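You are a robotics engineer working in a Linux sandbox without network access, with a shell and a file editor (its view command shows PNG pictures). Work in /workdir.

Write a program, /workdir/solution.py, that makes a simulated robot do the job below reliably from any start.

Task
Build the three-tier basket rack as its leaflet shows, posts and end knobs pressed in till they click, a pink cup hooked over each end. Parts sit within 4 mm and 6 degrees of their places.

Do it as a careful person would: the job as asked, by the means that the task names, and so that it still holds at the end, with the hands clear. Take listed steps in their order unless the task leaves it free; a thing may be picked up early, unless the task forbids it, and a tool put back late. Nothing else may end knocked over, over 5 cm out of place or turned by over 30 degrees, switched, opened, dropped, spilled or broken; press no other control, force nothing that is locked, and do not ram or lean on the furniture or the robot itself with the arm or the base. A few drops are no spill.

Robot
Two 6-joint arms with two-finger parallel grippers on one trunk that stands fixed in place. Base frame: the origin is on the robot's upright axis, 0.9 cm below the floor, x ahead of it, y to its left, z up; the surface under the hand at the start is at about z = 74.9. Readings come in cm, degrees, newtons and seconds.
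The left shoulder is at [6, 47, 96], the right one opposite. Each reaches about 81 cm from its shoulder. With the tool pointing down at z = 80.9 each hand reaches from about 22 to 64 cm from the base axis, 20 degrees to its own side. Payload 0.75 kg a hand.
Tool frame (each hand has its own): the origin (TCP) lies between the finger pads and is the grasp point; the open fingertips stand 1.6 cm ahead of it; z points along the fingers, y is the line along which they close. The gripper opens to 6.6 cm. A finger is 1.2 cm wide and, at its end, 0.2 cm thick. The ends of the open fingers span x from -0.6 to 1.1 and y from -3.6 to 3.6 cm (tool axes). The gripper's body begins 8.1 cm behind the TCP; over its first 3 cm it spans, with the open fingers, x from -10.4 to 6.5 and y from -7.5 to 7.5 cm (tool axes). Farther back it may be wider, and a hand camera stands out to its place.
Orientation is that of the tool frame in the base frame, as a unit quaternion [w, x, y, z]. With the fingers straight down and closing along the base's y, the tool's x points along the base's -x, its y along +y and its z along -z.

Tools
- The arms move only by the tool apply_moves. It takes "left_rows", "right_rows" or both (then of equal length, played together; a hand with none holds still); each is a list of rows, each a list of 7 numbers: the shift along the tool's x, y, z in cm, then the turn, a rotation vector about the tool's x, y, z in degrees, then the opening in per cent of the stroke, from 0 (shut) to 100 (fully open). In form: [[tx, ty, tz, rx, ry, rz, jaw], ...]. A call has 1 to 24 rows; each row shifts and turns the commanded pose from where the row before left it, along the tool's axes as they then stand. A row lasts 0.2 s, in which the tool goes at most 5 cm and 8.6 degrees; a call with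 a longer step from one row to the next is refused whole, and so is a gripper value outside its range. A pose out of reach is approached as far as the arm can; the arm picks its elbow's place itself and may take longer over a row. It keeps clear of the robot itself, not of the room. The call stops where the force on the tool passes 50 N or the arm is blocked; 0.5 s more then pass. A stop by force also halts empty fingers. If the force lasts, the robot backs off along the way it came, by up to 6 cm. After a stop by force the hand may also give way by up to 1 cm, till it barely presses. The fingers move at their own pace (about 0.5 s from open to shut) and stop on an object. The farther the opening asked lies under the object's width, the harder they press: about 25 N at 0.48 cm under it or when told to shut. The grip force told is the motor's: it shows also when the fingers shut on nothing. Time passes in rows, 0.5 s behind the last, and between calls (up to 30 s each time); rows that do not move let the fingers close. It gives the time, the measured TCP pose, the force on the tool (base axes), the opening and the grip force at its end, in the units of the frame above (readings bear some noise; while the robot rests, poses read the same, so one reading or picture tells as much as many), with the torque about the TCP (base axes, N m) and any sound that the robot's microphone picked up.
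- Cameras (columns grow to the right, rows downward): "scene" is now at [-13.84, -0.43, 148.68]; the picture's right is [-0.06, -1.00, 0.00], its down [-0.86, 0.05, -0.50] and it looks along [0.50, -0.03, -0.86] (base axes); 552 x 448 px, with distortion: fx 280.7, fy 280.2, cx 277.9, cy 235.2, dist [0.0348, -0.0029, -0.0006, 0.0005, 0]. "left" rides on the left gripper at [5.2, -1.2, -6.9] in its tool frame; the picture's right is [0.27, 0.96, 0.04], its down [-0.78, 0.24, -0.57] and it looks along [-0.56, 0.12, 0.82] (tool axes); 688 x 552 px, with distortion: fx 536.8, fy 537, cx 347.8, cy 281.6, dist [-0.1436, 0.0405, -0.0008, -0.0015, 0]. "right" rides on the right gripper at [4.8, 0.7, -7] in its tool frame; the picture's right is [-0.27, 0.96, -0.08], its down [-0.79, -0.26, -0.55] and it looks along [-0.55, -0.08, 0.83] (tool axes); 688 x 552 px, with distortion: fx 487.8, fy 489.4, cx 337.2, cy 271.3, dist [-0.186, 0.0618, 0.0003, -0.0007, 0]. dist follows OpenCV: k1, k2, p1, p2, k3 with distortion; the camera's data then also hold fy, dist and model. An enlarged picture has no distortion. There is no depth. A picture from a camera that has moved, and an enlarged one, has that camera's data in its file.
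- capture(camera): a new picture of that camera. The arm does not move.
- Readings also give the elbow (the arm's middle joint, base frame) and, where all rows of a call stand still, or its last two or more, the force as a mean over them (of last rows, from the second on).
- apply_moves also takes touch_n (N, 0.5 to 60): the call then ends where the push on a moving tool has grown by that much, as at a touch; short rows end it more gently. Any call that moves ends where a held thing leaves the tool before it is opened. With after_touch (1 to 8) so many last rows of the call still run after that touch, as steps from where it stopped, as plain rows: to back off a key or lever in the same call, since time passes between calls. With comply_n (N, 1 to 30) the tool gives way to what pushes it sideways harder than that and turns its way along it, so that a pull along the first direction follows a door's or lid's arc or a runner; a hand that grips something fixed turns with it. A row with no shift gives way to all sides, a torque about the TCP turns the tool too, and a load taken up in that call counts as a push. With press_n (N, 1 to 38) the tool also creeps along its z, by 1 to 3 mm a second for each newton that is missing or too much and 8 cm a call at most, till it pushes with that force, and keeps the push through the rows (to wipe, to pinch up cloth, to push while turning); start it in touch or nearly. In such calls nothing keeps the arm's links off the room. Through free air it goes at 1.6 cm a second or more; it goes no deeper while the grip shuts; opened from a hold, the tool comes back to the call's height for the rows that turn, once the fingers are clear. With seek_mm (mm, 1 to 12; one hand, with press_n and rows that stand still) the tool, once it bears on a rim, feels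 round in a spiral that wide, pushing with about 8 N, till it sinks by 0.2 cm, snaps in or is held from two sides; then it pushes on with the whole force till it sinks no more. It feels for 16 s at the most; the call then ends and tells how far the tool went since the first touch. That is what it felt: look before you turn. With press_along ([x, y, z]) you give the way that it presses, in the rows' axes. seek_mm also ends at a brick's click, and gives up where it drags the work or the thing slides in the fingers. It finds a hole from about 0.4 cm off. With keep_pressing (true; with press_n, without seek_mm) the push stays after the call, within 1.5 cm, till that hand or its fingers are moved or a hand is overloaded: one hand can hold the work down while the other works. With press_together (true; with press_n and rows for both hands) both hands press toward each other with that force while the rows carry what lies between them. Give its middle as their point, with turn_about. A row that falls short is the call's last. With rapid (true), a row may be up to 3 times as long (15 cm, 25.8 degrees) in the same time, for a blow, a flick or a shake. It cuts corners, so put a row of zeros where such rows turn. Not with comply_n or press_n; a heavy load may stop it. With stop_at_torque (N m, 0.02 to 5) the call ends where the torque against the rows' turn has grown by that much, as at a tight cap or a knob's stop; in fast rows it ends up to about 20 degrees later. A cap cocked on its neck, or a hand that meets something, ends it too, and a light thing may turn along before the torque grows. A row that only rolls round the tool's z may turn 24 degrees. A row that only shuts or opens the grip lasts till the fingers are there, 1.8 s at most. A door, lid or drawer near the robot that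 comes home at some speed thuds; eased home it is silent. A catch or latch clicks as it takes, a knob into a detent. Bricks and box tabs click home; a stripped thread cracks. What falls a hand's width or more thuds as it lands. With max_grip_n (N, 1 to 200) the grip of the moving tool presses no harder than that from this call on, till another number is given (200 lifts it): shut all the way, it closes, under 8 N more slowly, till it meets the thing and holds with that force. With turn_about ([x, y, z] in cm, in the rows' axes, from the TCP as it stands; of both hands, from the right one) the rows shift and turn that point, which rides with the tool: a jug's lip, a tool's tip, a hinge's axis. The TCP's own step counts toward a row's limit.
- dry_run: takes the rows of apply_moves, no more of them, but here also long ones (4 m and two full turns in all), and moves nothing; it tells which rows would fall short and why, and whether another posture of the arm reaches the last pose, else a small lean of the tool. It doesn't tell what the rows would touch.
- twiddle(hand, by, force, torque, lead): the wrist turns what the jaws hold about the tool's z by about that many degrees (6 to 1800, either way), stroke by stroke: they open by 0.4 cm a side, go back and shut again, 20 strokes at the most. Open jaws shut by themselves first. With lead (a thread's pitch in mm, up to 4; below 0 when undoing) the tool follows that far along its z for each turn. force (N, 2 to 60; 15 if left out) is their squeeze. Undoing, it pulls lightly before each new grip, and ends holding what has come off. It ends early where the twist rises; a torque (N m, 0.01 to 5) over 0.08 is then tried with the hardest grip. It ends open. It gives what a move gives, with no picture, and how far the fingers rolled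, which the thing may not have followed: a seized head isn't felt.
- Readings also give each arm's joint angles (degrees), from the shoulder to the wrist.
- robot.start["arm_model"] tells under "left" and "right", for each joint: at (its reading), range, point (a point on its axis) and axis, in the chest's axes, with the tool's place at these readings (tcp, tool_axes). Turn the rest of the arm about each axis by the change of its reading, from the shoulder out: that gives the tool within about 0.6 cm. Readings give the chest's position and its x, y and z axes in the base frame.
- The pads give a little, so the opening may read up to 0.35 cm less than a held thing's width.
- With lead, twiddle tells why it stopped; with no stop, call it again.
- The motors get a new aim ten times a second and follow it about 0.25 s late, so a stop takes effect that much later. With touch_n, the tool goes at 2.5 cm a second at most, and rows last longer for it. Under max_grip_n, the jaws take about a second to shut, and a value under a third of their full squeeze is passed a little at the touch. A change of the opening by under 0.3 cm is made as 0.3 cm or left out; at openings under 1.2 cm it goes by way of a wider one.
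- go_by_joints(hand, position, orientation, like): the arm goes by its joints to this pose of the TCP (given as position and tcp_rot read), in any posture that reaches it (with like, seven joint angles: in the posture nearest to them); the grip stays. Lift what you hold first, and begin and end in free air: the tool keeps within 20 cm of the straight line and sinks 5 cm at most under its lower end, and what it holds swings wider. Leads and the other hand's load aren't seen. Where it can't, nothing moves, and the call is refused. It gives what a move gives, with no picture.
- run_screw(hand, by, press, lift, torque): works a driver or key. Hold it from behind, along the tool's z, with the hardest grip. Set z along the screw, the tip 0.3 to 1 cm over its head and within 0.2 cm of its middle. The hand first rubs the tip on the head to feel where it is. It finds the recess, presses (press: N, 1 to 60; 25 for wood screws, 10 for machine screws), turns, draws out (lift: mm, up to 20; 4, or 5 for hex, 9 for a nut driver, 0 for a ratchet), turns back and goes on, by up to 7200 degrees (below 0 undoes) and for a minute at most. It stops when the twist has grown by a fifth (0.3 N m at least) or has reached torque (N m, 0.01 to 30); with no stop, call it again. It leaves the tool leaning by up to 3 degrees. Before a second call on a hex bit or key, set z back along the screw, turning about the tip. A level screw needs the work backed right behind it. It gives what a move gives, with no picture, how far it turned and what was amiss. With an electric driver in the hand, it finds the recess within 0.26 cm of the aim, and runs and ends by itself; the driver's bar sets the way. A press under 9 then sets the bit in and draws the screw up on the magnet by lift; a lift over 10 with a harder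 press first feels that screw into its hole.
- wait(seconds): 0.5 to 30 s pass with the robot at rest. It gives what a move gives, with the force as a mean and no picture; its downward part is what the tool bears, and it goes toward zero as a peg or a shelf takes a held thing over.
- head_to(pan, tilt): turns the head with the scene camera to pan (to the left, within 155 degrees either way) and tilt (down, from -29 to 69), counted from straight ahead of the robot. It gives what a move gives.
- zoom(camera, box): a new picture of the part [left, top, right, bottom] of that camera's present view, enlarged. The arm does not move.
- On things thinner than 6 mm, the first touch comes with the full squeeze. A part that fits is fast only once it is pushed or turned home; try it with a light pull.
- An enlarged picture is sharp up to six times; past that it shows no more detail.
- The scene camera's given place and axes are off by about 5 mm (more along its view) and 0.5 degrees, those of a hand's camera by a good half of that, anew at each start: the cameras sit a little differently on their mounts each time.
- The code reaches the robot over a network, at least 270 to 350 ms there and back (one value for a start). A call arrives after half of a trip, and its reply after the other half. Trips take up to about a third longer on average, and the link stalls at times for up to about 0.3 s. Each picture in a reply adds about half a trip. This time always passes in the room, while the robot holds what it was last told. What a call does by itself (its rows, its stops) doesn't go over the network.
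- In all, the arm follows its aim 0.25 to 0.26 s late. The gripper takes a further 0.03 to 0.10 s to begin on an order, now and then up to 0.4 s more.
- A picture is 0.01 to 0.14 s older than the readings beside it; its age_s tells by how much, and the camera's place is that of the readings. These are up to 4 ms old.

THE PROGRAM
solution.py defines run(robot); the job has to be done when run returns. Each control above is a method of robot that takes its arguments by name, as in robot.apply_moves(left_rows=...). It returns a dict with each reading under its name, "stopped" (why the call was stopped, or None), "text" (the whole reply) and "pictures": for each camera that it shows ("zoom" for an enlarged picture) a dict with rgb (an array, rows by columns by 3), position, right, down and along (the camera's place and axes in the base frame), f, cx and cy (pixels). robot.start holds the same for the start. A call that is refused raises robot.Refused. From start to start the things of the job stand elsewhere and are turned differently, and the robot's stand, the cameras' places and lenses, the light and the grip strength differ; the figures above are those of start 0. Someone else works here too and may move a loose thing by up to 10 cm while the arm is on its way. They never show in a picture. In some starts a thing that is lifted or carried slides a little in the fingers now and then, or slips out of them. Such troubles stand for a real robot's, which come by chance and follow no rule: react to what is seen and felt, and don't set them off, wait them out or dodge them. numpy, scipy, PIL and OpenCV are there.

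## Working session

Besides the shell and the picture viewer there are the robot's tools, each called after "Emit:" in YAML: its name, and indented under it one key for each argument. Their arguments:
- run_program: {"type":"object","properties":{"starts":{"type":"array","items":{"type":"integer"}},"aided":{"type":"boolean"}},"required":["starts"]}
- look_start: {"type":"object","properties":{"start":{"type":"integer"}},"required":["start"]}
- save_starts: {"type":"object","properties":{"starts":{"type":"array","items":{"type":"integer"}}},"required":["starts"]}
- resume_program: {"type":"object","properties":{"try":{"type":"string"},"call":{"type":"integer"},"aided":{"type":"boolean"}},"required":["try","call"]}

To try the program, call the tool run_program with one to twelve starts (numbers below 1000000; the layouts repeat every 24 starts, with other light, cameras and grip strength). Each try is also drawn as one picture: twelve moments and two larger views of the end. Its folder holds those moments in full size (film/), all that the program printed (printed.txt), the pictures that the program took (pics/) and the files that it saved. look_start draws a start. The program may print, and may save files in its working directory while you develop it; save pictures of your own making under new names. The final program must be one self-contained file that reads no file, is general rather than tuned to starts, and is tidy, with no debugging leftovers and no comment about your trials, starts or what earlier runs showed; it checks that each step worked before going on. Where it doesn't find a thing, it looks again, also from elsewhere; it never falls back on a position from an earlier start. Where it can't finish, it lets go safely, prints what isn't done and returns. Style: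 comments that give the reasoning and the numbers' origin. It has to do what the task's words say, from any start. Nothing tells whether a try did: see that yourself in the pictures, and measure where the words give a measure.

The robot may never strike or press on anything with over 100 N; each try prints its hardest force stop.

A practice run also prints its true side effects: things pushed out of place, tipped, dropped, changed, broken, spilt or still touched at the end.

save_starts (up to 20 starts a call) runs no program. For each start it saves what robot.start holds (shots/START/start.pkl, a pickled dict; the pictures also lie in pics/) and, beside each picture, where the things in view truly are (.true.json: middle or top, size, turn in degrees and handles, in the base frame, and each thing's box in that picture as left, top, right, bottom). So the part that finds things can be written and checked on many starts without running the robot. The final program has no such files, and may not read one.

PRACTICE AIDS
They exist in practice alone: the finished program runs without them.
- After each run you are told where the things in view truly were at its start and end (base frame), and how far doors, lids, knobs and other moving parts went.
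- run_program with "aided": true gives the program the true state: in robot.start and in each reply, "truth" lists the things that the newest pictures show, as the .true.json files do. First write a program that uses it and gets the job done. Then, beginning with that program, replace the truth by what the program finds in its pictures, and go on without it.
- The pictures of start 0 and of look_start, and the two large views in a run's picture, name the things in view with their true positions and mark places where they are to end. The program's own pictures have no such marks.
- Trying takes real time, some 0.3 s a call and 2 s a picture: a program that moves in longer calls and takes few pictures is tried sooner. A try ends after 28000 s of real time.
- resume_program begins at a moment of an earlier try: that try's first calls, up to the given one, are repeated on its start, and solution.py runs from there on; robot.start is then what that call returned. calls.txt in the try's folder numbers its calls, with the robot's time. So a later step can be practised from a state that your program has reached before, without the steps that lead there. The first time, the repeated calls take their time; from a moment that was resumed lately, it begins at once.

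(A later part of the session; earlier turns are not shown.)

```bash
                          + [(0.15, (x, y, 0), Y) for x in (-0.6, 0) for y in (-4.1, 4.1)], self.scale, 1.0)


class Fingers(Shape):''')
open(p,'w').write(s)
EOF
cat > src/50_bench.py <<'EOF'
# ----------------------------------------------------------------------------
# The bench: what stands on it, and how the arms get about without touching it.
# ----------------------------------------------------------------------------

KIT = {"purple": 1, "green": 1, "blue": 1, "cup": 2, "divider": 4, "long post": 4, "short post": 4, "knob": 4}
MAT = 1.0  # the thickness of the mat that the kit is laid out on
# The robot's own platform, as the hand cameras show it.
PLATFORM = Convex(corners((-20, 17.4), (-70, 70), (60, 83.3)))


class Bench:
    def __init__(self, link):
        self.link = link
        self.arms = [Arm(link, side) for side in ("left", "right")]
        self.things, self.fences, self.holders = [], [], []
        self.scale, self.table = 1.0, SURFACE - MAT
        self.head = self.mat = self.last_survey = None
        self.size_flaw, self.calibration = Flaws([0.04]), []
        self.dice = np.random.default_rng(0)

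    def loose(self, *kinds):
        return [t for t in self.things if t.parent is None and not t.fitted and t.shape.kind in (kinds or KIT)]

    def ground(self, x, y):
        on_mat = self.mat is None or self.mat.distance(np.array([x, y, self.table + MAT / 2])) < 0
        return self.table + MAT * on_mat

    # --- getting to know the robot and the place

    def prepare(self):
        for arm in self.arms:
            self.find_camera(arm)
        self.head = Head(self.link)
        self.find_baskets()
        # Till the small parts are known, the arms stay above the tallest of them.
        self.holders = [Convex(corners((20, 75), (-55, 45), (self.table, self.table + 10)))]
        self.fence_in()
        self.calibrate(list(self.things), 7)
        self.table = self.things[0].T[2, 3] - self.things[0].shape.height - MAT
        picture = self.head.survey()
        self.find_mat(picture)
        self.take_stock(picture)
        self.fence_in()

    def find_camera(self, arm):
        """Parks the arm, and on the way finds how its camera really sits, from the fingers' outlines."""
        arm.resync()
        pictures = [arm.picture()]
        for aims in np.array_split(arm.sweep([arm.aim, arm.home]), 3):
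            arm.play(aims, STROKE)
            pictures.append(arm.picture())
        arm.tool.expect(arm.tool.T)
        locate([Sight(picture, arm.tool) for picture in pictures], 0.8)
        arm.camera.expect(arm.camera.T)

    def find_baskets(self):
        """Finds the baskets, and from the first one's size in the picture that of the kit, roughly."""
        picture = self.head.overview()
        for kind in Basket.COLOURS:
            for factor in (1.0, 0.95, 1.05):
                found = self.head.search(picture, Basket(kind, self.scale * factor), 1, self.things, self.ground)
                if found:
                    break
            else:
                raise Setback(f"the {kind} basket is nowhere to be seen")
            basket, eye = found[0], self.head.view.T[:3, 3]
            # The first basket stands well within the mat, so it tells the cameras what is level.
            lean = 2.0 if self.things else 0.03
            basket.expect(pose(basket.T[:3, 3]) @ spun(heading(basket.T[:3, 0])), [4, 4, 4, lean, lean, 3])
            sights = [Sight(self.head.zoom([basket]), basket)]
            locate(sights, 2.0)
            if not self.things:
                factor = (eye[2] - SURFACE) / (eye[2] - basket.T[2, 3] + basket.shape.height)
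                self.scale = basket.shape.scale * factor
                basket.shape, basket.T[:3, 3] = Basket(kind, self.scale), eye + factor * (basket.T[:3, 3] - eye)
                refine(sights)
            print(kind, basket.T[:3, 3], round(support(sights), 2), self.scale)  # DEV
            self.things.append(basket)

    def calibrate(self, baskets, views):
        """Fits the errors of both arms and of the scene camera to views of the baskets."""
        head = self.head.view
        # The task gives the scene camera's error as about 5 mm, more along its view, and 0.5 degrees.
        head.expect(head.T, [0.5, 0.5, 0.8, 0.5, 0.5, 0.5])
        for basket in baskets:
            sights = [Sight(self.head.zoom([basket]), basket)]
            locate(sights, 1.0)
            self.keep_for_calibration(sights)
        for arm in self.arms:
            poses = self.viewpoints(arm, [basket.T[:3, 3] for basket in baskets], (20, 36), 60)
            lacking = views
            for _ in range(min(2 * views, len(poses))):
                # Next comes the pose that the arm is least sure of.
                effects = [arm.flaw_effects(T) / PLAY[:, None] for T in poses]
                self.travel(arm, poses.pop(np.argmax([np.trace(H @ arm.flaws.cov @ H.T) for H in effects])), STROKE)
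                picture = arm.picture()
                sights = [s for s in (Sight(picture, basket, [arm.tool]) for basket in baskets) if s.draw() > 60]
                locate(sights, 2.5)
                print(arm.side, 'cal', gap(arm.tool.prior, arm.tool.T), [round(s.support, 2) for s in sights], round(self.scale, 4))  # DEV
                sights = [sight for sight in sights if sight.support > 0.7]
                if sum(sight.count for sight in sights) > 150:
                    self.keep_for_calibration(sights, arm)
                    lacking -= 1
                if not lacking:
                    break
            if lacking > views / 3:
                raise Setback(f"the {arm.side} hand's camera does not make out the baskets")
        head.expect(head.T)
        # The baskets will move; the kept pictures go on showing copies that stay.
        for basket in baskets:
            twin = copy.copy(basket)
            for sight in self.calibration:
                sight.thing = twin if sight.thing is basket else sight.thing
            basket.expect(basket.T)
        self.park()

    def keep_for_calibration(self, sights, arm=None):
        """Hangs a picture on the errors that are sought, and fits all such pictures anew.

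        Pictures cannot tell a larger kit from nearer cameras, but the arms' known
        steps can: so the kit's size enters as a stretch of all the cameras' places.
        """
        picture, centre = sights[0].picture, np.array([45, 0, SURFACE])
        W = picture.world
        stretch = np.r_[(W[:3, 3] - centre) @ W[:3, :3], 0, 0, 0][:, None]
        if arm is None:
            picture.parent = Flawed(pose(), self.size_flaw, stretch, self.head.view)
        else:
            tool = Frame(pose(), PLAY, Flawed(arm.reading(), arm.flaws, arm.flaw_effects(arm.reading())))
            picture.parent = Flawed(arm.camera.T, self.size_flaw, stretch, tool)
            tool.T = inv(tool.parent.T) @ W @ inv(picture.parent.T)
        self.calibration += sights
        adjust(self.calibration, 1.5, rounds=2)
        factor = 1 / (1 + self.size_flaw.values[0])
        self.scale *= factor
        self.size_flaw.values[:] = 0
        for sight in self.calibration:
            sight.points = sight.points * factor
        for thing in dict.fromkeys([sight.thing for sight in self.calibration] + self.things):
            thing.shape = shape_of(thing.shape.kind, self.scale)
            thing.T[:3, 3] = centre + factor * (thing.T[:3, 3] - centre)
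        for each in self.arms:
            each.refresh()

    def find_verge(self, pictures, x, length):
        """The straight edge near x where the table meets something dark: the mat beyond it, or the drop before it."""
        facing = 0 if x > 28 else 180
        verge = Thing(Verge(length), pose([x, 0, self.table]) @ spun(facing), [8, 0.01, 0.01, 0.01, 0.01, 8])
        sights = self.sights(pictures, [verge])
        for sight in sights:
            sight.slide(8, [verge.T @ spun(yaw) for yaw in np.arange(-9, 9.1, 0.4)])
        adjust(sights, 200.0)
        refine(sights)
        print('verge', verge.T[:3, 3], heading(verge.T[:3, 0]), [(round(s.support, 2), s.count) for s in sights])  # DEV
        return verge.T @ spun(facing) if support(sights) > 0.5 else None

    def find_mat(self, picture):
        self.mat_edge = self.find_verge([picture], 39, 56)
        if self.mat_edge is None:
            raise Setback("the mat's front edge is not to be seen")
        # Its ends lie where the step from bright to dark gives out.
        ys = np.arange(-60, 60, 0.25)
        before, behind = (picture.colours(picture.pixels(put(self.mat_edge, corners([x], ys, [0])))).mean(1)
                          for x in (-0.7, 0.4))
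        dark = ys[ndimage.median_filter(behind < 0.65 * before, 9) & (before > 0.6 * self.head.grey.mean())]
        run = max(np.split(dark, np.flatnonzero(np.diff(dark) > 9) + 1), key=len)
        print('mat ends', run[0], run[-1])  # DEV
        self.mat = Convex(put(self.mat_edge, corners((0, 36), (run[0], run[-1]), (-1, MAT))))

    def fence_in(self):
        """Fences keep the arms off all that is not of the kit: the leaflet, and whatever stands around."""
        z = self.table
        outlines = [put(thing.world, thing.shape.points) for thing in self.things]
        leftmost = max(outlines[:3], key=lambda points: points[:, 1].mean())
        low, high = np.vstack(outlines).min(0), np.vstack(outlines).max(0)
        back, middle = leftmost[:, 0].max() + 0.5, leftmost[:, 1].mean()
        self.fences = [Convex(corners(*ranges)) for ranges in (
            ((0, 130), (-90, 90), (z - 30, z)), ((back, 130), (middle - 30, 90), (z, z + 30)),
            ((high[0] + 4, 130), (-90, 90), (z, z + 26)), ((44, 130), (high[1] + 13, 99), (z, z + 26)),
            ((44, 130), (-99, low[1] - 12), (z, z + 26)), ((0, 130), (-99, min(low[1] - 14, -60)), (z, 150)))]
        self.fences += [PLATFORM] + [self.mat] * (self.mat is not None)

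    # --- looking

    def sights(self, pictures, things):
        out = []
        for picture in pictures:
            screens = self.things + [arm.tool for arm in self.arms]
            screens += [arm.body for arm in self.arms if arm.camera not in picture.chain()]
            out += [Sight(picture, thing, screens) for thing in things]
        return [sight for sight in out if sight.draw() >= 10]

    def viewpoints(self, arm, targets, distances, count):
        """Poses, drawn at random and well clear of things, from which the hand's camera sees a target."""
        view = unit([0.5, 0, 1.2] - arm.camera.T[:3, 3])
        poses = []
        for _ in range(60 * count):
            tip, lean, spin = self.dice.uniform([0, 0, -180], [360, 45, 180])
            R = turn(toward(tip) * lean) @ turn(Z * spin) @ DOWN
            target = targets[self.dice.integers(len(targets))]
            T = pose(target - R @ (arm.camera.T[:3, 3] + view * self.dice.uniform(*distances)), R)
            if (R @ view)[2] < -0.55 and arm.strain(T) < 0.6 and self.clearance(arm, T, STROKE, far=4) >= 4:
                poses.append(T)
                if len(poses) == count:
                    break
        return poses

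    def take_stock(self, picture, kinds=tuple(KIT)):
        """Checks the loose things against a picture, and searches it for those that are missing."""
        wood = self.head.stain(picture, "wood")
        for kind in kinds:
            stain, shape = self.head.stain(picture, kind), shape_of(kind, self.scale)
            for thing in self.loose(kind):
                whole, T = Sight(picture, thing).draw(border=-1000), thing.T
                for sight in self.sights([picture], [thing]):
                    if len(sight.points) > 0.6 * whole:
                        loosen(thing, 0.5)
                        refine([sight])
                        if merit(sight, stain, wood) < least_merit(shape) - 0.05:
                            print('   gone', kind, T[:3, 3], merit(sight, stain, wood))  # DEV
                            self.things.remove(thing)
                        thing.expect(thing.T if norm(gap(T, thing.T)[:3]) > 0.3 else T)
            missing = KIT[kind] - sum(thing.shape.kind == kind for thing in self.things)
            hands = [arm.tool for arm in self.arms]
            for thing in self.head.search(picture, shape, missing, self.things + hands, self.ground):
                thing.expect(thing.T)
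                self.things.append(thing)
                print('found', kind, thing.middle, round(angle(thing.T[:3, 2], Z)))  # DEV
        if picture.parent is self.head.view:
            self.last_survey = picture
            self.map_holders(picture, wood)

    def map_holders(self, picture, wood):
        """A holder stands where wood is seen both at the height of its top and, unless hidden, at its foot."""
        xs, ys = np.arange(30, 66, 0.2), np.arange(-50, 42, 0.2)
        top, foot = (corners(xs, ys, [self.table + MAT + z]) for z in (1.6 * self.scale, 0.3))
        covered = ndimage.binary_dilation(wood | silhouette(picture, self.things), iterations=2)
        seen = [ndimage.map_coordinates(mask, picture.pixels(points).T[::-1], order=0).reshape(len(xs), -1)
                for mask, points in ((wood, top), (covered, foot))]
        mask = ndimage.binary_closing(ndimage.binary_opening(seen[0] & seen[1]), np.ones((3, 3)), iterations=5)
        self.holders = [Patch(top.reshape(len(xs), -1, 3), mask)] if mask.any() else []

    # --- getting about

    def room(self, balls, ignore=(), far=3.0):
        """The least distance of balls (x, y, z, radius) from all things, up to far."""
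        groups = [(balls, self.fences + self.holders)]
        for thing in self.things:
            if thing not in ignore:
                near = balls[norm(balls[:, :3] - thing.middle, axis=1) - balls[:, 3] < thing.shape.radius + far]
                groups += [(near, thing.pieces)] if len(near) else []
        for near, pieces in groups:
            for piece in pieces:
                nearer = near[norm(near[:, :3] - piece.centre, axis=1) - near[:, 3] < piece.radius + far]
                if len(nearer):
                    far = min(far, (piece.distance(nearer[:, :3]) - nearer[:, 3]).min())
                    if far < -1:
                        return far
        return far

    def clearance(self, arm, T, width, ignore=(), far=3.0, loaded=False):
        """The room around the arm at tool pose T, with what it holds if loaded."""
        balls = arm.balls(T, width)
        if loaded and arm.held:
            balls = np.vstack([balls, np.pad(put(T @ arm.held.T, arm.held.shape.cloud), ((0, 0), (0, 1)))])
        return self.room(balls, [arm.held, *ignore], far)

    def route(self, arm, goal, width):
        """Aims that lead to the goal well clear of things: the tool trails its aim by up to 3 cm."""
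        start = arm.tool.T
        ends = [(T, self.clearance(arm, T, width, far=4, loaded=True)) for T in (start, goal)]

        def above(T, level):
            """T raised to a level, and drawn toward the shoulder as far as that needs."""
            q = np.clip(arm.joints(arm.reading_for(raised(T, max(0, level - T[2, 3])))), JOINT_LOW, JOINT_HIGH)
            fold = max(0, 46 - q[2]) * (level > T[2, 3])
            return arm.links(q + [0, -fold / 2, fold, 0, -fold / 2, 0])[0]

        best = (-np.inf, None)
        for level in [0] + [max(start[2, 3], goal[2, 3]) + more for more in (0, 3, 7, 12, 18, 25)]:
            stops = [above(start, level), above(goal, level)] if level else []
            aims = arm.sweep([arm.aim, *stops, arm.reading_for(goal)])
            spare = 0.0
            for aim in aims:
                T = aim @ nudge(arm.flaw_effects(aim) @ arm.flaws.values)
                needed = min([3.9] + [room - 0.3 + 0.25 * norm((T - end)[:2, 3]) for end, room in ends])
                spare = min(spare, self.clearance(arm, T, width, far=4, loaded=True) - needed)
                if spare < best[0]:
                    break
            best = max(best, (spare, aims), key=lambda pair: pair[0])
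            if spare >= 0:
                break
        if best[0] < 0: print('   tight route', round(best[0], 2), [round(r, 2) for _, r in ends])  # DEV
        if best[0] < -2:
            raise Setback(f"there is no clear way for the {arm.side} arm")
        return best[1]

    def travel(self, arm, goal, opening=None):
        """One arm works at a time; the other waits at home."""
        if goal is not arm.home:
            self.park(but=arm)
        arm.resync()
        arm.play(self.route(arm, goal, max(arm.width, opening or 0)), opening)

    def park(self, but=None):
        for arm in self.arms:
            if arm is not but and norm((arm.aim - arm.home)[:3, 3]) > 3:
                self.travel(arm, arm.home)

    def best_pose(self, arm, poses, width, ignore=(), bound=np.inf, lift=5.0):
        """The cheapest of the tool's poses, by the arm's ease and the room around it, and its cost."""
        costs = []
        for T in poses:
            cost = arm.strain(T) if T[2, 3] - 9 * T[2, 2] > self.table + 4 else np.inf
            if cost < bound:
                q = arm.joints(T)
                cost = max(cost, arm.strain(raised(T, lift))) + (q[3] / 160) ** 2 + (q[5] / 400) ** 2
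            costs.append(cost)
        best = (bound, None)
        for k in np.argsort(costs):
            if costs[k] >= best[0]:
                break
            room = self.clearance(arm, poses[k], width, ignore, far=1.0)
            if room < 0.05:
                continue
            # The robot keeps its hand 7 mm off the platform, going by its uncorrected readings.
            balls = arm.balls(raised(arm.reading_for(poses[k]), -1), width)
            room = min(room, (PLATFORM.distance(balls[:, :3]) - balls[:, 3]).min() - 0.7)
            cost = costs[k] + (1 - room) ** 4
            if room > 0.05 and cost < best[0]:
                # Beyond the fingers the hand's shape is known less well, and it sways more.
                body = self.room(arm.balls(poses[k], width)[len(arm.finger_cloud):], [arm.held, *ignore], 2.5)
                cost += (1 - body / 2.5) ** 2
                best = min(best, (cost, poses[k]), key=lambda pair: pair[0])
        return best


EOF
sed -i 's/^import functools/import copy\nimport functools/' src/10_geometry.py
python3 - <<'EOF'
p='/workdir/src/45_finding.py'; s=open(p).read()
s=s.replace('''        # Grey and white are everywhere, so such parts have to show nearly their whole outline.
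        least = 0.78 if shape.tint is None else 0.55
''','').replace("if trials.pop(best) < least:","if trials.pop(best) < least_merit(shape):")
s=s.replace('''def guesses(''','''def least_merit(shape):
    """Grey and white are everywhere, so such parts have to show nearly their whole outline."""
    return 0.78 if shape.tint is None else 0.55


def guesses(''')
s=s.replace('''                print('   ', shape.kind, round(trials[best], 2), best.middle, round(angle(best.T[:3, 2], Z)))  # DEV
''','''                if trials[best] > .45: print('   ?', shape.kind, round(trials[best], 2), best.middle, round(angle(best.T[:3, 2], Z)))  # DEV
''')
open(p,'w').write(s)
p='/workdir/src/30_vision.py'; s=open(p).read()
s=s.replace('''        self._placed = (None, None, None)
''','''        self.fitted = False  # it has become a part of the rack
        self._placed = (None, None, None)
''')
open(p,'w').write(s)
p='/workdir/src/50_bench.py'; s=open(p).read()
s=s.replace("self.head = self.mat = self.last_survey = None","self.head = self.mat = self.mat_edge = self.last_survey = None")
open(p,'w').write(s)
EOF
cat > src/60_handling.py <<'EOF'
# ----------------------------------------------------------------------------
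# Handling: taking a part, setting it into a seat, and pressing it home.
# ----------------------------------------------------------------------------

Plan = collections.namedtuple("Plan", "cost arm pick opening seat")
NO_PLAN = Plan(6.0, None, None, None, None)


class Seat(Frame):
    """Where a part is to go, within the basket that carries it or in the world.

    entry is the height over the seat at which the part first meets it, and
    aside how far the part keeps off sideways (in the seat's axes) till then.
    """

    def __init__(self, T, parent=None, entry=0.0, aside=(0, 0, 0), cost=0.0):
        super().__init__(T, parent=parent)
        self.entry, self.aside, self.cost = entry, aside, cost


def likes(shape, T):
    """All poses in which the shape looks as it does in T."""
    return [T @ spun(degrees) for degrees in shape.turns]


def nearest_like(shape, T, near):
    if isinstance(shape, Pegged):
        return pose(T[:3, 3], swing(near[:3, 2], T[:3, 2]) @ near[:3, :3])
    return min(likes(shape, T), key=lambda like: norm(gap(near, like)[3:]))


def height_of(thing):
    return put(thing.world, thing.shape.points)[:, 2].max()


class Handler:
    def __init__(self, bench):
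        self.bench, self.link = bench, bench.link

    def plan(self, part, seats, best=NO_PLAN):
        """The easiest arm and grip that take the part and, if seats are given, bring it to one of them."""
        bench, shape = self.bench, part.shape
        for grip_cost, grip in sorted(shape.grips(), key=lambda pair: pair[0]):
            for arm in bench.arms if grip_cost < best.cost else ():
                picks = [T @ grip for T in likes(shape, part.world)]
                taking = best._replace(pick=None)
                for spare in (2.0, 1.3, 0.8):
                    cost, pick = bench.best_pose(arm, picks, shape.girth + spare, bound=taking.cost - grip_cost - 0.01)
                    if pick is not None:
                        taking = Plan(grip_cost + cost, arm, pick, shape.girth + spare, None)
                if taking.pick is None:
                    continue
                if not seats:
                    best = taking
                for seat in seats:
                    spent = taking.cost + seat.cost
                    cost, place = self.place_pose(arm, part, grip, seat, best.cost - spent)
                    if place is not None:
                        best = taking._replace(cost=spent + cost, seat=seat)
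        return best

    def place_pose(self, arm, part, grip, seat, bound=np.inf):
        poses = [T @ grip for T in likes(part.shape, seat.world)] if bound > 0 else []
        return self.bench.best_pose(arm, poses, part.shape.girth + 0.9, [part], bound, seat.entry + 2)

    # --- looking

    def study(self, part):
        """Finds how a loose post or knob lies; a single outline often fits more than one way."""
        bench = self.bench
        sights = bench.sights([bench.head.zoom([part])], [part])
        options = [(arm, T) for arm in bench.arms for T in bench.viewpoints(arm, [part.middle], (16, 24), 15)]
        others = [piece for thing in bench.things if thing is not part for piece in thing.pieces]
        eyes = [bench.head.view.T[:3, 3]]

        def novelty(option):
            eye = (option[1] @ option[0].camera.T)[:3, 3]
            if hidden(others, eye, (part.middle + unit(eye - part.middle))[None], 0.3)[0]:
                return 0.0
            return min(angle(eye - part.middle, other - part.middle) for other in eyes)

        for _ in range(2 if options else 0):
            arm, T = max(options, key=novelty)
            options = [option for option in options if option[0] is arm]
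            bench.travel(arm, T, STROKE)
            picture = arm.picture().detached()
            eyes.append(picture.T[:3, 3])
            sights.append(Sight(picture, part, bench.things + [Thing(arm.tool.shape, arm.tool.T)]))
        sights[0].screens = [thing for thing in bench.things if thing is not part]
        middle, shape = part.middle, part.shape
        turns = [part.T[:3, :3], part.T[:3, :3] @ turn(180 * X)]
        if shape.kind == "knob":
            turns += [np.eye(3)] + [T[:3, :3] for T in stances(shape)[1][1][::2]]
        fits = []
        for R in turns:
            part.expect(pose(middle - R @ shape.middle, R))
            loosen(part, 0.7)
            locate(sights, 1.5, tries=2)
            fits.append((support(sights), part.T))
        worth, T = max(fits, key=lambda fit: fit[0])
        part.expect(T)
        print('studied', part.middle, round(angle(T[:3, 2], Z)), round(heading(T[:3, 2])), sorted([(round(w, 2), round(angle(t[:3, 2], T[:3, 2]))) for w, t in fits])[::-1][:6])  # DEV
        if worth < 0.6:
            bench.things.remove(part)
            raise Setback(f"the {shape.kind} is not where it was")

    def look_at_held(self, arm, seat, slack):
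        """Fits the held part in the fingers, and the rack where it stands now, to the same pictures."""
        bench, part = self.bench, arm.held
        rack = seat.parent.chain() if seat.parent else []
        pictures = [arm.picture(), bench.head.zoom([part] + rack[:1])]
        # The pads centre and square a part across them; along them it may slide and swing.
        M = np.kron(np.eye(2), part.T[:3, :3].T)
        M[:3, 3:] = part.T[:3, :3].T @ np.radians(np.cross(np.eye(3), part.T[:3, 3]).T)
        part.expect(part.T, M @ np.diag(np.square(slack * np.array([0.3, 0.08, 0.3, 1.5, 3, 1.5]))) @ M.T)
        own, others = bench.sights(pictures, [part]), bench.sights(pictures, rack)
        locate(own, 1.5 * slack)
        if rack:
            rack[-1].expect(rack[-1].T, [0.3, 0.3, 0.02, 0.03, 0.03, 1.5])
            locate(others, 1.5)
            refine(own + others, (3, 2.5))
            print('   rack', gap(rack[-1].prior, rack[-1].T), [(round(s.support, 2), s.count) for s in others])  # DEV
            rack[-1].expect(rack[-1].T if support(others) > 0.55 else rack[-1].prior)
        print('   held', gap(part.prior, part.T), [(round(s.support, 2), s.count) for s in own], 'tool', gap(arm.tool.prior, arm.tool.T))  # DEV
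        # What the pictures show of the tool's own error goes into the part's pose, which outlasts the next reading.
        part.expect(inv(arm.tool.prior) @ part.world if support(own) > 0.55 else part.prior)
        arm.refresh()
        return support(own) > 0.55, not rack or support(others) > 0.55

    # --- taking

    def grasp(self, part, plan):
        """Looks at the part again from just above, and shuts the fingers on it."""
        bench, arm, shape = self.bench, plan.arm, part.shape
        grip = inv(part.world) @ plan.pick
        clear = height_of(part) - plan.pick[2, 3] + 2.2
        bench.travel(arm, self.over(arm, plan.pick, clear + 5), plan.opening)
        arm.steer(self.over(arm, plan.pick, clear + 1))
        pick = plan.pick
        if not part.fitted:
            self.look_at_resting(arm, part)
            pick = nearest_like(shape, part.T, plan.pick @ inv(grip)) @ grip
            if bench.clearance(arm, pick, plan.opening) < -0.1:
                raise Setback(f"there is no room to take the {shape.kind} as it lies")
        arm.steer(raised(pick, clear - 0.2))
        for height in (clear / 2, 0.5, 0, 0):
            miss = (arm.tool.T - pick)[:3, 3]
            if norm(miss[:2]) > 0.15 or miss[2] > 0.12:
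                arm.steer(raised(pick, min(height, miss[2])))
        print('   at pick', (arm.tool.T - pick)[:3, 3], gap(pick, arm.tool.T)[3:], arm.force)  # DEV
        if norm((arm.tool.T - pick)[:3, 3]) > 0.6:
            raise Setback(f"the fingers do not get round the {shape.kind}")
        arm.play([], 0, rest=3)
        print('   shut', arm.width, round(shape.girth, 2))  # DEV
        if not self.grips_on(arm, shape):
            raise Setback(f"the fingers missed the {shape.kind}")

    def look_at_resting(self, arm, part):
        bench = self.bench
        mates = [t for t in bench.loose() if t.sunk and part.sunk and type(t.shape) is type(part.shape)
                 and t is not part and norm(t.middle - part.middle) < 18]
        pictures = [arm.picture(), bench.head.zoom([part] + mates)]
        for thing in [part] + mates:
            loosen(thing, 0.4)
            sights = bench.sights(pictures, [thing])
            locate(sights, 1.0, tries=6 if thing is part else 2)
            seen = support(sights) > (0.6 if thing is part else 0.75)
            if thing is part: print('   seen', thing.middle - put(thing.prior, thing.shape.middle), gap(thing.prior, thing.T)[3:], [(round(s.support, 2), s.count) for s in sights])  # DEV
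            thing.expect(arm.tool.prior @ inv(arm.tool.T) @ thing.T if seen else thing.prior)
            arm.refresh()
            if thing is part and not seen:
                bench.things.remove(part)
                raise Setback(f"the {part.shape.kind} is not where it was")

    @staticmethod
    def grips_on(arm, shape):
        """The pads give by up to 3.5 mm, by less on thin walls."""
        return max(0.25 * shape.girth, shape.girth - 0.45) < arm.width < shape.girth + 0.45

    @staticmethod
    def over(arm, T, height):
        """T raised by height, or as far as the arm reaches."""
        while height > 0 and arm.stretch(arm.reading_for(raised(T, height))) > WRIST_REACH:
            height -= 0.5
        return raised(T, height)

    def take(self, part, plan):
        arm = plan.arm
        print(f'TAKE {part.shape.kind} t={self.link.state["time"]} {arm.side} cost {plan.cost:.2f} open {plan.opening:.1f} tilt {angle(plan.pick[:3, 2], -Z):.0f}', part.middle, '->', plan.seat.world[:3, 3], arm.joints(plan.pick).round())  # DEV
        self.grasp(part, plan)
        part.origin = Seat(part.T, entry=1.5 * part.sunk)
        part.expect(inv(arm.tool.T) @ part.T)
        part.parent, part.sunk, arm.held = arm.tool, False, part
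        start = arm.tool.T
        arm.steer(raised(start, 2.0), pace=0.4)
        print('   lifted', (arm.tool.T - start)[:3, 3], gap(start, arm.tool.T)[3:], arm.force)  # DEV
        arm.steer(self.over(arm, start, 7.0))
        if not self.grips_on(arm, part.shape):
            raise Setback(f"the {part.shape.kind} slipped out of the fingers")

    # --- placing

    def seat_pose(self, arm, seat, height=0.0, aside=False):
        """The tool's pose with the held part so high over its seat."""
        part = arm.held
        target = nearest_like(part.shape, seat.world @ pose(np.multiply(seat.aside, aside)), part.world)
        return raised(target, height) @ inv(part.T)

    def misfit(self, arm, seat):
        """How far sideways the held part's lowest points lie off their places, and how high it is."""
        part = arm.held
        target = nearest_like(part.shape, seat.world, part.world)
        heights = put(target, part.shape.points)[:, 2]
        feet = part.shape.points[heights < heights.min() + 0.3]
        off = put(part.world, feet) - put(target, feet)
        return norm(off[:, :2], axis=1).max(), off[:, 2].mean(), feet.mean(0)

    def approach(self, arm, seat, height):
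        """Steers the held part's foot to a height over the seat; a slight lean is left alone."""
        goal = self.seat_pose(arm, seat, height)
        foot = put(arm.held.T, self.misfit(arm, seat)[2])
        lean = np.clip(gap(goal, arm.tool.T)[3:], -0.25, 0.25)
        arm.steer(goal @ pose(foot, turn(lean)) @ pose(-foot), pace=0.5)

    def bring(self, arm, seat):
        """Carries the held part to just over its seat, and looks at both there."""
        bench, part = self.bench, arm.held
        for _ in range(3):
            place = self.place_pose(arm, part, inv(part.T), seat)[1]
            if place is None:
                raise Setback(f"the {part.shape.kind} cannot be set in as it is held")
            bench.travel(arm, self.over(arm, pose(seat.world[:3, :3] @ seat.aside * 4) @ place, seat.entry + 5))
            held, rack = self.look_at_held(arm, seat, 1.0)
            if not held:
                held, rack = self.look_at_held(arm, seat, 3.0)
            if not held:
                raise Setback(f"the {part.shape.kind} is not seen in the fingers")
            if rack:
                return
            self.find_rack(seat.parent)
        raise Setback("the rack is not seen")

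    def find_rack(self, top):
        """Searches for the rack by its top basket."""
        bench, root = self.bench, top.chain()[-1]
        bench.park()
        foot = top.world[2, 3] - top.shape.height
        found = bench.head.search(bench.head.overview(), top.shape, 1, [], lambda x, y: foot)
        if not found:
            raise Setback("the rack is not seen")
        T = nearest_like(top.shape, found[0].T, top.world) @ inv(top.world) @ root.T
        root.expect(pose([*T[:2, 3], root.T[2, 3]]) @ spun(heading(T[:3, 0])))

    def insert(self, arm, seat):
        """Lowers the held part into its seat; where it lands on a rim, it lifts it and aims anew."""
        part = arm.held
        tolerance = 0.3 if not seat.entry else 0.16 if isinstance(part.shape, Basket) else 0.09
        for attempt in range(8):
            arm.steer(self.seat_pose(arm, seat, seat.entry + 1.3, aside=True))
            if seat.entry and attempt % 2 == 0 and not all(self.look_at_held(arm, seat, 0.7)):
                raise Setback(f"the {part.shape.kind} or its seat is out of sight")
            for step in range(7):
                off, height, _ = self.misfit(arm, seat)
                if step and (off < tolerance and height < seat.entry + 0.65 or height < seat.entry + 0.1):
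                    break
                self.approach(arm, seat, min(seat.entry + (0.4 if step else 0.75), height - 0.06))
            print('   aligned', step, np.round(self.misfit(arm, seat)[:2], 2), round(arm.lead, 2), arm.force)  # DEV
            if self.lower(arm, seat):
                return
            arm.steer(self.seat_pose(arm, seat, seat.entry + 2.3), pace=0.5)
        raise Setback(f"the {part.shape.kind} does not go into its seat")

    def lower(self, arm, seat):
        """Goes down till the part bears on something with a few newtons; tells whether that is the seat."""
        free_lead, free_force = arm.lead, arm.force[2]
        height = self.misfit(arm, seat)[1]
        for _ in range(20):
            inside = height < seat.entry - 0.4
            step = np.clip(height - 0.2, 0.35, 1.0) if inside else 0.45
            self.approach(arm, seat, height - step)
            before, height = height, self.misfit(arm, seat)[1]
            print('     down', np.round(self.misfit(arm, seat)[:2], 2), round(arm.lead - free_lead, 2), round(arm.force[2] - free_force, 1), self.link.clicks)  # DEV
            if before - height < step / 2 and (arm.force[2] - free_force > 4 or free_lead - arm.lead > 1.2):
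                break
            if height < -1.0:
                break
        return height < 0.5

    def press(self, arm):
        """Presses down, harder step by step, till a click is heard; push fits take up to 28 N."""
        clicks, start, aim = self.link.clicks, arm.tool.T, arm.aim
        for _ in range(12):
            # The robot stops at 50 N, and friction adds to what it reads.
            if self.link.clicks > clicks or arm.force[2] > 38 or norm(arm.force) > 42:
                break
            here = arm.tool.T
            back = here @ nudge(0.6 * gap(here, start))
            arm.steer(raised(back, here[2, 3] - back[2, 3]), push=4.0)
            print('     press', (arm.tool.T - start)[:3, 3], gap(start, arm.tool.T)[3:], round(arm.lead, 2), arm.force, self.link.clicks)  # DEV
            if norm(gap(start, arm.tool.T)[:3]) > 1.0:
                break
        arm.play(between(arm.aim, aim, 1.0))
        return self.link.clicks > clicks

    def let_go(self, arm, part):
        """Opens as far as there is room, and rises clear of the part."""
        bench, start = self.bench, arm.tool.T
        widths = [part.shape.girth + spare for spare in (2.0, 1.4, 0.9)]
        rooms = [bench.clearance(arm, start, width, [part], far=0.3) for width in widths]
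        arm.play([], next(w for w, room in zip(widths, rooms) if room > rooms[-1] - 0.05), rest=3)
        if arm.held:
            part.expect(part.world)
            part.parent = arm.held = None
        clear = height_of(part) - start[2, 3] + 2.2
        arm.steer(self.over(arm, start, clear), pace=0.7)
        arm.steer(self.over(arm, start, clear + 3))

    def check_seated(self, arm, part, seat):
        """Fits the part where it was let go; tells how far (cm, degrees) it lies off its seat."""
        bench, rack = self.bench, seat.parent.chain() if seat.parent else []
        pictures = [arm.picture(), bench.head.zoom([part] + rack[:1])]
        loosen(part, 0.3)
        own, others = bench.sights(pictures, [part]), bench.sights(pictures, rack)
        locate(own, 1.0)
        if rack:
            rack[-1].expect(rack[-1].T, [0.3, 0.3, 0.02, 0.03, 0.03, 1.5])
            locate(others, 1.5)
            refine(own + others, (3, 2.5))
            print('   rack', gap(rack[-1].prior, rack[-1].T), [(round(s.support, 2), s.count) for s in others])  # DEV
            rack[-1].expect(rack[-1].T if support(others) > 0.55 else rack[-1].prior)
        part.expect(part.T)
        arm.refresh()
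        off = gap(nearest_like(part.shape, seat.world, part.world), part.world)
        print('   seated', off, [(round(s.support, 2), s.count) for s in own])  # DEV
        return (norm(off[:3]), norm(off[3:])) if support(own) > 0.55 else (np.inf, np.inf)


EOF
cat > src/70_building.py <<'EOF'
# ----------------------------------------------------------------------------
# Building the rack, step by step as the leaflet shows it.
# ----------------------------------------------------------------------------

# After the purple basket: what is fitted, and to which basket.
LEAFLET = [("divider", "purple"), ("long post", "purple"), ("green", "purple"), ("divider", "green"),
           ("short post", "green"), ("blue", "green"), ("knob", "blue"), ("cup", "blue")]


def seats_for(kind, basket):
    s = basket.shape.scale
    if kind == "divider":
        # It stands on the floor, 3.5 below the rim, between two ribs on each long wall.
        return [Seat(pose([x * s, 0, -1.6 * s]) @ spun(90), basket, 3.5 * s) for x in Basket.SLOTS]
    if kind == "cup":
        # Outside a short wall, which lies in the middle of the hook's gap.
        return [Seat(spun(end) @ pose([-12.65 * s, 0, -0.07 * s]), basket, 1.5 * s, -0.6 * X) for end in (0, 180)]
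    if kind in Basket.COLOURS:
        posts = Pegged.LENGTHS["long post" if kind == "green" else "short post"]
        return [Seat(pose([0, 0, (posts + 4) * s]), basket, 1.4 * s)]
    return [Seat(pose(socket), basket, 1.4 * s) for socket in basket.shape.sockets]


class Builder:
    def __init__(self, robot):
        self.link = Link(robot)
        self.bench = Bench(self.link)
        self.handler = Handler(self.bench)
        self.site = None
        self.baskets = {}
        self.studied = set()
        self.undone = ["set the purple basket down"] + [f"fit {kind} to the {to} basket" for kind, to in LEAFLET]

    def build(self):
        self.bench.prepare()
        self.site = self.choose_site()
        self.persist(self.make_room)
        self.persist(self.set_base)
        self.undone.pop(0)
        self.persist(self.make_room)
        for kind, to in LEAFLET:
            seats = seats_for(kind, self.baskets[to])
            while seats:
                self.persist(self.fit, kind, seats)
            self.undone.pop(0)
        self.bench.park()

    def persist(self, step, *arguments):
        for tries_left in range(4, -1, -1):
            try:
                return step(*arguments)
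            except Setback as setback:
                print(f"Setback: {setback}")
                if not tries_left:
                    raise
                self.recover()

    def recover(self):
        bench, handler = self.bench, self.handler
        for arm in bench.arms:
            part = arm.held
            if part and handler.grips_on(arm, part.shape):
                arm.steer(handler.over(arm, arm.tool.T, 5))
                handler.bring(arm, part.origin)
                handler.insert(arm, part.origin)
                handler.let_go(arm, part)
                part.sunk = part.origin.entry > 0
            elif norm((arm.aim - arm.home)[:3, 3]) > 3:
                if part:
                    bench.things.remove(part)
                    arm.held = None
                arm.play([], max(arm.opening, arm.width + 0.8), rest=3)
                arm.steer(handler.over(arm, arm.tool.T, 7))
        bench.park()
        bench.take_stock(bench.head.survey())

    # --- the place for the rack

    def choose_site(self):
        """The rack is built on the bare strip before the mat: only there do both arms reach all of it."""
        bench, pictures, sights = self.bench, [], []
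        edge = None
        for arm in bench.arms:
            bench.travel(arm, pose([25, 12 * arm.sign, 97], turn(-90 * arm.sign * Z) @ DOWN), STROKE)
            picture = arm.picture()
            uv = picture.pixels(corners(range(23, 33), range(-20, 21), [bench.table]))
            arm.grey = np.median(picture.colours(uv[picture.shows(uv) & (uv[:, 1] < 0.3 * picture.size[1])]), axis=0)
            if edge is None:
                edge = bench.find_verge([picture], 19, 36)
        if edge is None:
            raise Setback("the table's front edge is not to be seen")
        half = 8.25 * bench.scale
        width = -put(inv(bench.mat_edge), edge[:3, 3])[0]
        site = bench.mat_edge @ pose([-half - np.clip(width / 2 - half, 0.5, 2.5), 0, 4.8 * bench.scale]) @ spun(90)
        site[:3, 3] += site[:3, 0] * (2 - site[1, 3])
        print('site', site[:3, 3], 'strip', round(width, 1), 'spare', round(width - 2 * half, 1))  # DEV
        return Seat(site)

    def rests(self, part):
        """Places where a part can be set down for a while."""
        bench, shape = self.bench, part.shape
        if isinstance(shape, Cup):
            top = self.baskets["blue"]
            return [Seat(raised(resting(shape, turn(Z * yaw)), -3.5 * shape.scale), top) for yaw in range(0, 360, 90)]
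        if isinstance(shape, Basket):
            poses = [(0.0, resting(shape, self.site.T[:3, :3]))]
            spots = [(y, 0) for y in (-34, -28, 26, 32)]
        elif isinstance(shape, Pegged):
            poses = [(0.0, resting(shape, np.eye(3)))]
            poses += [(2.0, resting(shape, turn(Z * yaw) @ turn(96 * X))) for yaw in range(0, 360, 45)]
            spots = [(side * y, x) for side in (-1, 1) for y in (25, 31, 37) for x in (-4, 2)]
        else:
            return []
        seats = []
        for spot in spots:
            at = pose([*put(self.site.T, [*spot, 0])[:2], bench.table])
            crowd = sum(t.shape.kind == shape.kind and t.T[0, 3] < 36 and t.T[1, 3] * np.sign(spot[0]) > 20
                        for t in bench.loose())
            for cost, T in poses:
                cloud = put(raised(at @ T, 2.5), shape.cloud)
                if bench.room(np.pad(cloud, ((0, 0), (0, 1))), [part]) > 1.4 and not any(
                        norm(t.middle - at[:3, 3]) < 5 for t in bench.things if t is not part):
                    seats.append(Seat(at @ T, cost=cost + 0.6 * (crowd >= 2) + abs(spot[0]) / 200))
        return sorted(seats, key=lambda seat: seat.cost)

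    def make_room(self):
        """Sets aside the posts and knobs that lie on the site, or that the growing rack would shut off."""
        bench = self.bench
        for kind in ("knob", "short post", "long post"):
            baskets = {"purple": Thing(Basket("purple", bench.scale), self.site.T)}
            future = list(baskets.values())
            for earlier, to in itertools.takewhile(lambda step: step[0] != kind, LEAFLET):
                future += [Thing(shape_of(earlier, bench.scale), seat.world) for seat in seats_for(earlier, baskets[to])]
                baskets[earlier] = future[-1]
            outline = np.vstack([put(thing.T, thing.shape.points) for thing in future])
            local = put(inv(self.site.T), outline)
            rack = Convex(put(self.site.T, corners(*zip(local.min(0) - 0.7, local.max(0) + 0.7))))
            seats = seats_for(kind, baskets[dict(LEAFLET)[kind]])
            for part in sorted(bench.loose(kind), key=lambda t: t.middle[0]):
                distance = rack.distance(part.middle)
                if distance > 16:
                    continue
                if distance > 3:
                    self.know(part)
                    plan = self.handler.plan(part, seats)
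                    bench.fences.append(rack)
                    shut_off = plan.arm is None or (
                        self.handler.plan(part, []).cost > 0.9 if part.T[2, 2] > 0.9
                        else bench.clearance(plan.arm, raised(plan.pick, 3), plan.opening) < 0.5)
                    bench.fences.pop()
                    if not shut_off:
                        continue
                self.set_aside(part)

    def know(self, part):
        if isinstance(part.shape, Pegged) and not part.sunk and part not in self.studied:
            self.handler.study(part)
            self.studied.add(part)

    def set_aside(self, part):
        self.know(part)
        rests = self.rests(part)
        plan = self.handler.plan(part, rests) if rests else NO_PLAN
        if plan.arm:
            off, lean = self.carry(part, plan)
            if off > 1 or lean > 8:
                self.studied.discard(part)
        return plan.arm is not None

    def carry(self, part, plan, press=False):
        handler, arm = self.handler, plan.arm
        handler.take(part, plan)
        handler.bring(arm, plan.seat)
        clicks = self.link.clicks
        handler.insert(arm, plan.seat)
        if press and self.link.clicks == clicks and angle(arm.tool.T[:3, 2], -Z) < 27:
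            handler.press(arm)
        part.clicked = self.link.clicks > clicks
        handler.let_go(arm, part)
        return handler.check_seated(arm, part, plan.seat)

    # --- the steps

    def choose(self, kind, seats):
        """A part of the kind and a plan for it; one that cannot get there in one go is set aside first."""
        for _ in range(3):
            parts = self.bench.loose(kind)
            if not parts:
                raise Setback(f"no {kind} is to be seen")
            # Those that lie have the least choice of seats; of the others the nearest is in no one's way.
            part = min(parts, key=lambda t: (t.T[2, 2] > 0.9, t.middle[0]))
            self.know(part)
            plan = self.handler.plan(part, seats)
            if plan.arm:
                return part, plan
            if not self.set_aside(part):
                break
        raise Setback(f"no grip brings the {kind} to its place")

    def set_base(self):
        basket, plan = self.choose("purple", [self.site])
        off, lean = self.carry(basket, plan)
        if off > 1.5 or angle(basket.T[:3, 2], Z) > 1.5:
            raise Setback("the purple basket does not stand flat on its site")
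        basket.expect(pose(basket.T[:3, 3]) @ spun(heading(basket.T[:3, 0])), [1, 1, 1, 0.03, 0.03, 2])
        self.bench.park()
        self.bench.calibrate([basket], 5)
        self.bench.table = basket.T[2, 3] - basket.shape.height
        basket.fitted = True
        self.baskets["purple"] = basket

    def fit(self, kind, seats):
        part, plan = self.choose(kind, seats)
        pegged, seat = isinstance(part.shape, Pegged), plan.seat
        off, lean = self.carry(part, plan, press=pegged)
        if not part.clicked and (off > 0.45 or lean > 6):
            raise Setback(f"the {kind} does not sit in its place")
        part.expect(nearest_like(part.shape, seat.T, inv(seat.parent.world) @ part.T))
        part.parent, part.fitted = seat.parent, True
        self.baskets[kind] = part
        seats.remove(seat)
        if pegged and not part.clicked:
            self.persist(self.press_home, part)

    def press_home(self, part):
        handler = self.handler
        plan = handler.plan(part, [])
        if not plan.arm:
            raise Setback(f"the {part.shape.kind} cannot be reached")
        print('REPRESS', plan.arm.side, round(plan.cost, 2))  # DEV
        handler.grasp(part, plan)
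        part.clicked = handler.press(plan.arm)
        handler.let_go(plan.arm, part)
        if not part.clicked:
            raise Setback(f"the {part.shape.kind} did not click")


def run(robot):
    builder = Builder(robot)
    try:
        builder.build()
        print("The rack is built.")
    except Setback as setback:
        print(f"Given up, since {setback}. Not done: {'; '.join(builder.undone)}.")
EOF
cat > exp/devlog.py <<'EOF'


# ---- dev only: record all calls
import pickle as _pk, traceback as _tb, time as _tm
class _Rec:
    def __init__(s,robot):
        s._r=robot; s.start=robot.start; s.Refused=robot.Refused; s.f=open('rec.pkl','wb'); s.n=0; s.dump('start',{},robot.start)
    def dump(s,name,kw,r):
        d=dict(r)
        if d.get('pictures'):
            d['pictures']={k:{**p,'rgb':cv2.imencode('.png',p['rgb'],[cv2.IMWRITE_PNG_COMPRESSION,1])[1]} for k,p in d['pictures'].items()}
        _pk.dump((name,kw,d),s.f); s.f.flush()
    def __getattr__(s,name):
        def f(**kw):
            s.n+=1
            try: r=getattr(s._r,name)(**kw)
            except s.Refused as e:
                s.dump(name,kw,{'refused':str(e)}); print('   REFUSED',name,str(e)[:200]); raise
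            if r.get('heard') and r['heard']!='snap': print('   HEARD',r['heard'])
            s.dump(name,kw,r); return r
        return f
_run=run; _print=print
def print(*a,**k): _print('%4d'%REC.n,*a,**k,flush=True)
def run(robot):
    global REC
    np.set_printoptions(precision=2,suppress=True,linewidth=200,legacy='1.25')
    REC=_Rec(robot); t0=_tm.time()
    import sys
    out=sys.stdout; sys.stdout=open('log.txt','w')
    try: _run(REC)
    except Exception: _tb.print_exc(file=sys.stdout); _print('CRASH',file=out)
    finally:
        try: REC.zoom(camera='scene',box=[196,160,356,300])
        except Exception: pass
        print('real',round(_tm.time()-t0),'cpu',round(_tm.process_time()))
        sys.stdout.close(); sys.stdout=out; _print(open('log.txt').read()[-160:])
EOF
./mk; df -h /workdir | tail -1; du -sh runs
```

```text
/dev/vda        252G  2.1G   80G   3% /
544M	runs
```

Emit:
run_program:
  starts: [2]
  aided: true

```text
start 2: the program ran to its end; ended at 1013 s after 570 calls; force stops 0; side effects: soap tipped; soap was pushed out of place; picture: runs/013_start2/film.png
truly, at the start (base frame, cm): purple rack basket middle [60.9, -4.5, 76.8], turned -93.0 degrees; green rack basket middle [69.9, 20.3, 76.4], turned 88.0 degrees; blue rack basket middle [67.9, -30.6, 76.4], turned 85.0 degrees; yellow divider middle [56.2, -24.6, 76.9], turned -95.0 degrees; yellow divider middle [52.4, -24.2, 76.9], turned -95.0 degrees; yellow divider middle [48.6, -23.9, 76.9], turned -95.0 degrees; yellow divider middle [44.8, -23.5, 76.9], turned -95.0 degrees; pink hanging cup middle [41.9, -38.4, 77.1], turned -75.0 degrees; pink hanging cup middle [53.5, -37.8, 77.2], turned -174.0 degrees; long white post middle [49.0,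 12.8, 79.7], turned 14.0 degrees; short grey post middle [49.9, 18.2, 78.5], turned 64.0 degrees; white end knob middle [47.4, -12.5, 76.3], turned -54.0 degrees; long white post middle [54.4, 12.0, 79.7], turned 48.0 degrees; short grey post middle [55.3, 17.4, 78.5], turned -6.0 degrees; white end knob middle [47.7, -7.2, 76.3], turned 24.0 degrees; long white post middle [50.7, 23.7, 79.7], turned 138.0 degrees
truly, at the end (base frame, cm): purple rack basket middle [34.2, 3.2, 75.9], turned -92.0 degrees; green rack basket middle [69.9, 20.3, 76.4], turned 88.0 degrees; blue rack basket middle [67.9, -30.6, 76.4], turned 85.0 degrees; yellow divider middle [56.0, -24.6, 76.9], turned -95.0 degrees; yellow divider middle [52.2, -24.2, 76.9], turned -95.0 degrees; yellow divider middle [34.0, -0.3, 76.6], turned 178.0 degrees; yellow divider middle [34.3, 6.7, 76.6], turned 178.0 degrees; pink hanging cup middle [41.9, -38.4, 77.1], turned -75.0 degrees; pink hanging cup middle [53.5, -37.8, 77.2], turned -174.0 degrees; long white post middle [47.6, 13.2, 79.9], turned 7.0 degrees; short grey post middle [49.9, 18.3, 78.5], turned 64.0 degrees; white end knob middle [47.2, -12.8, 76.3], turned -53.0 degrees; long white post middle [51.0, 14.7, 77.1], turned 54.0 degrees; short grey post middle [55.3, 17.4, 78.5], turned -6.0 degrees; white end knob middle [30.8, -22.9, 75.1], turned -118.0 degrees; long white post middle [42.0, 13.5, 82.1], turned 104.0 degrees
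 green basket; fit short post to the green basket; fit blue to the green basket; fit knob to the blue basket; fit cup to the blue basket.
 570 real 820 cpu 114
```

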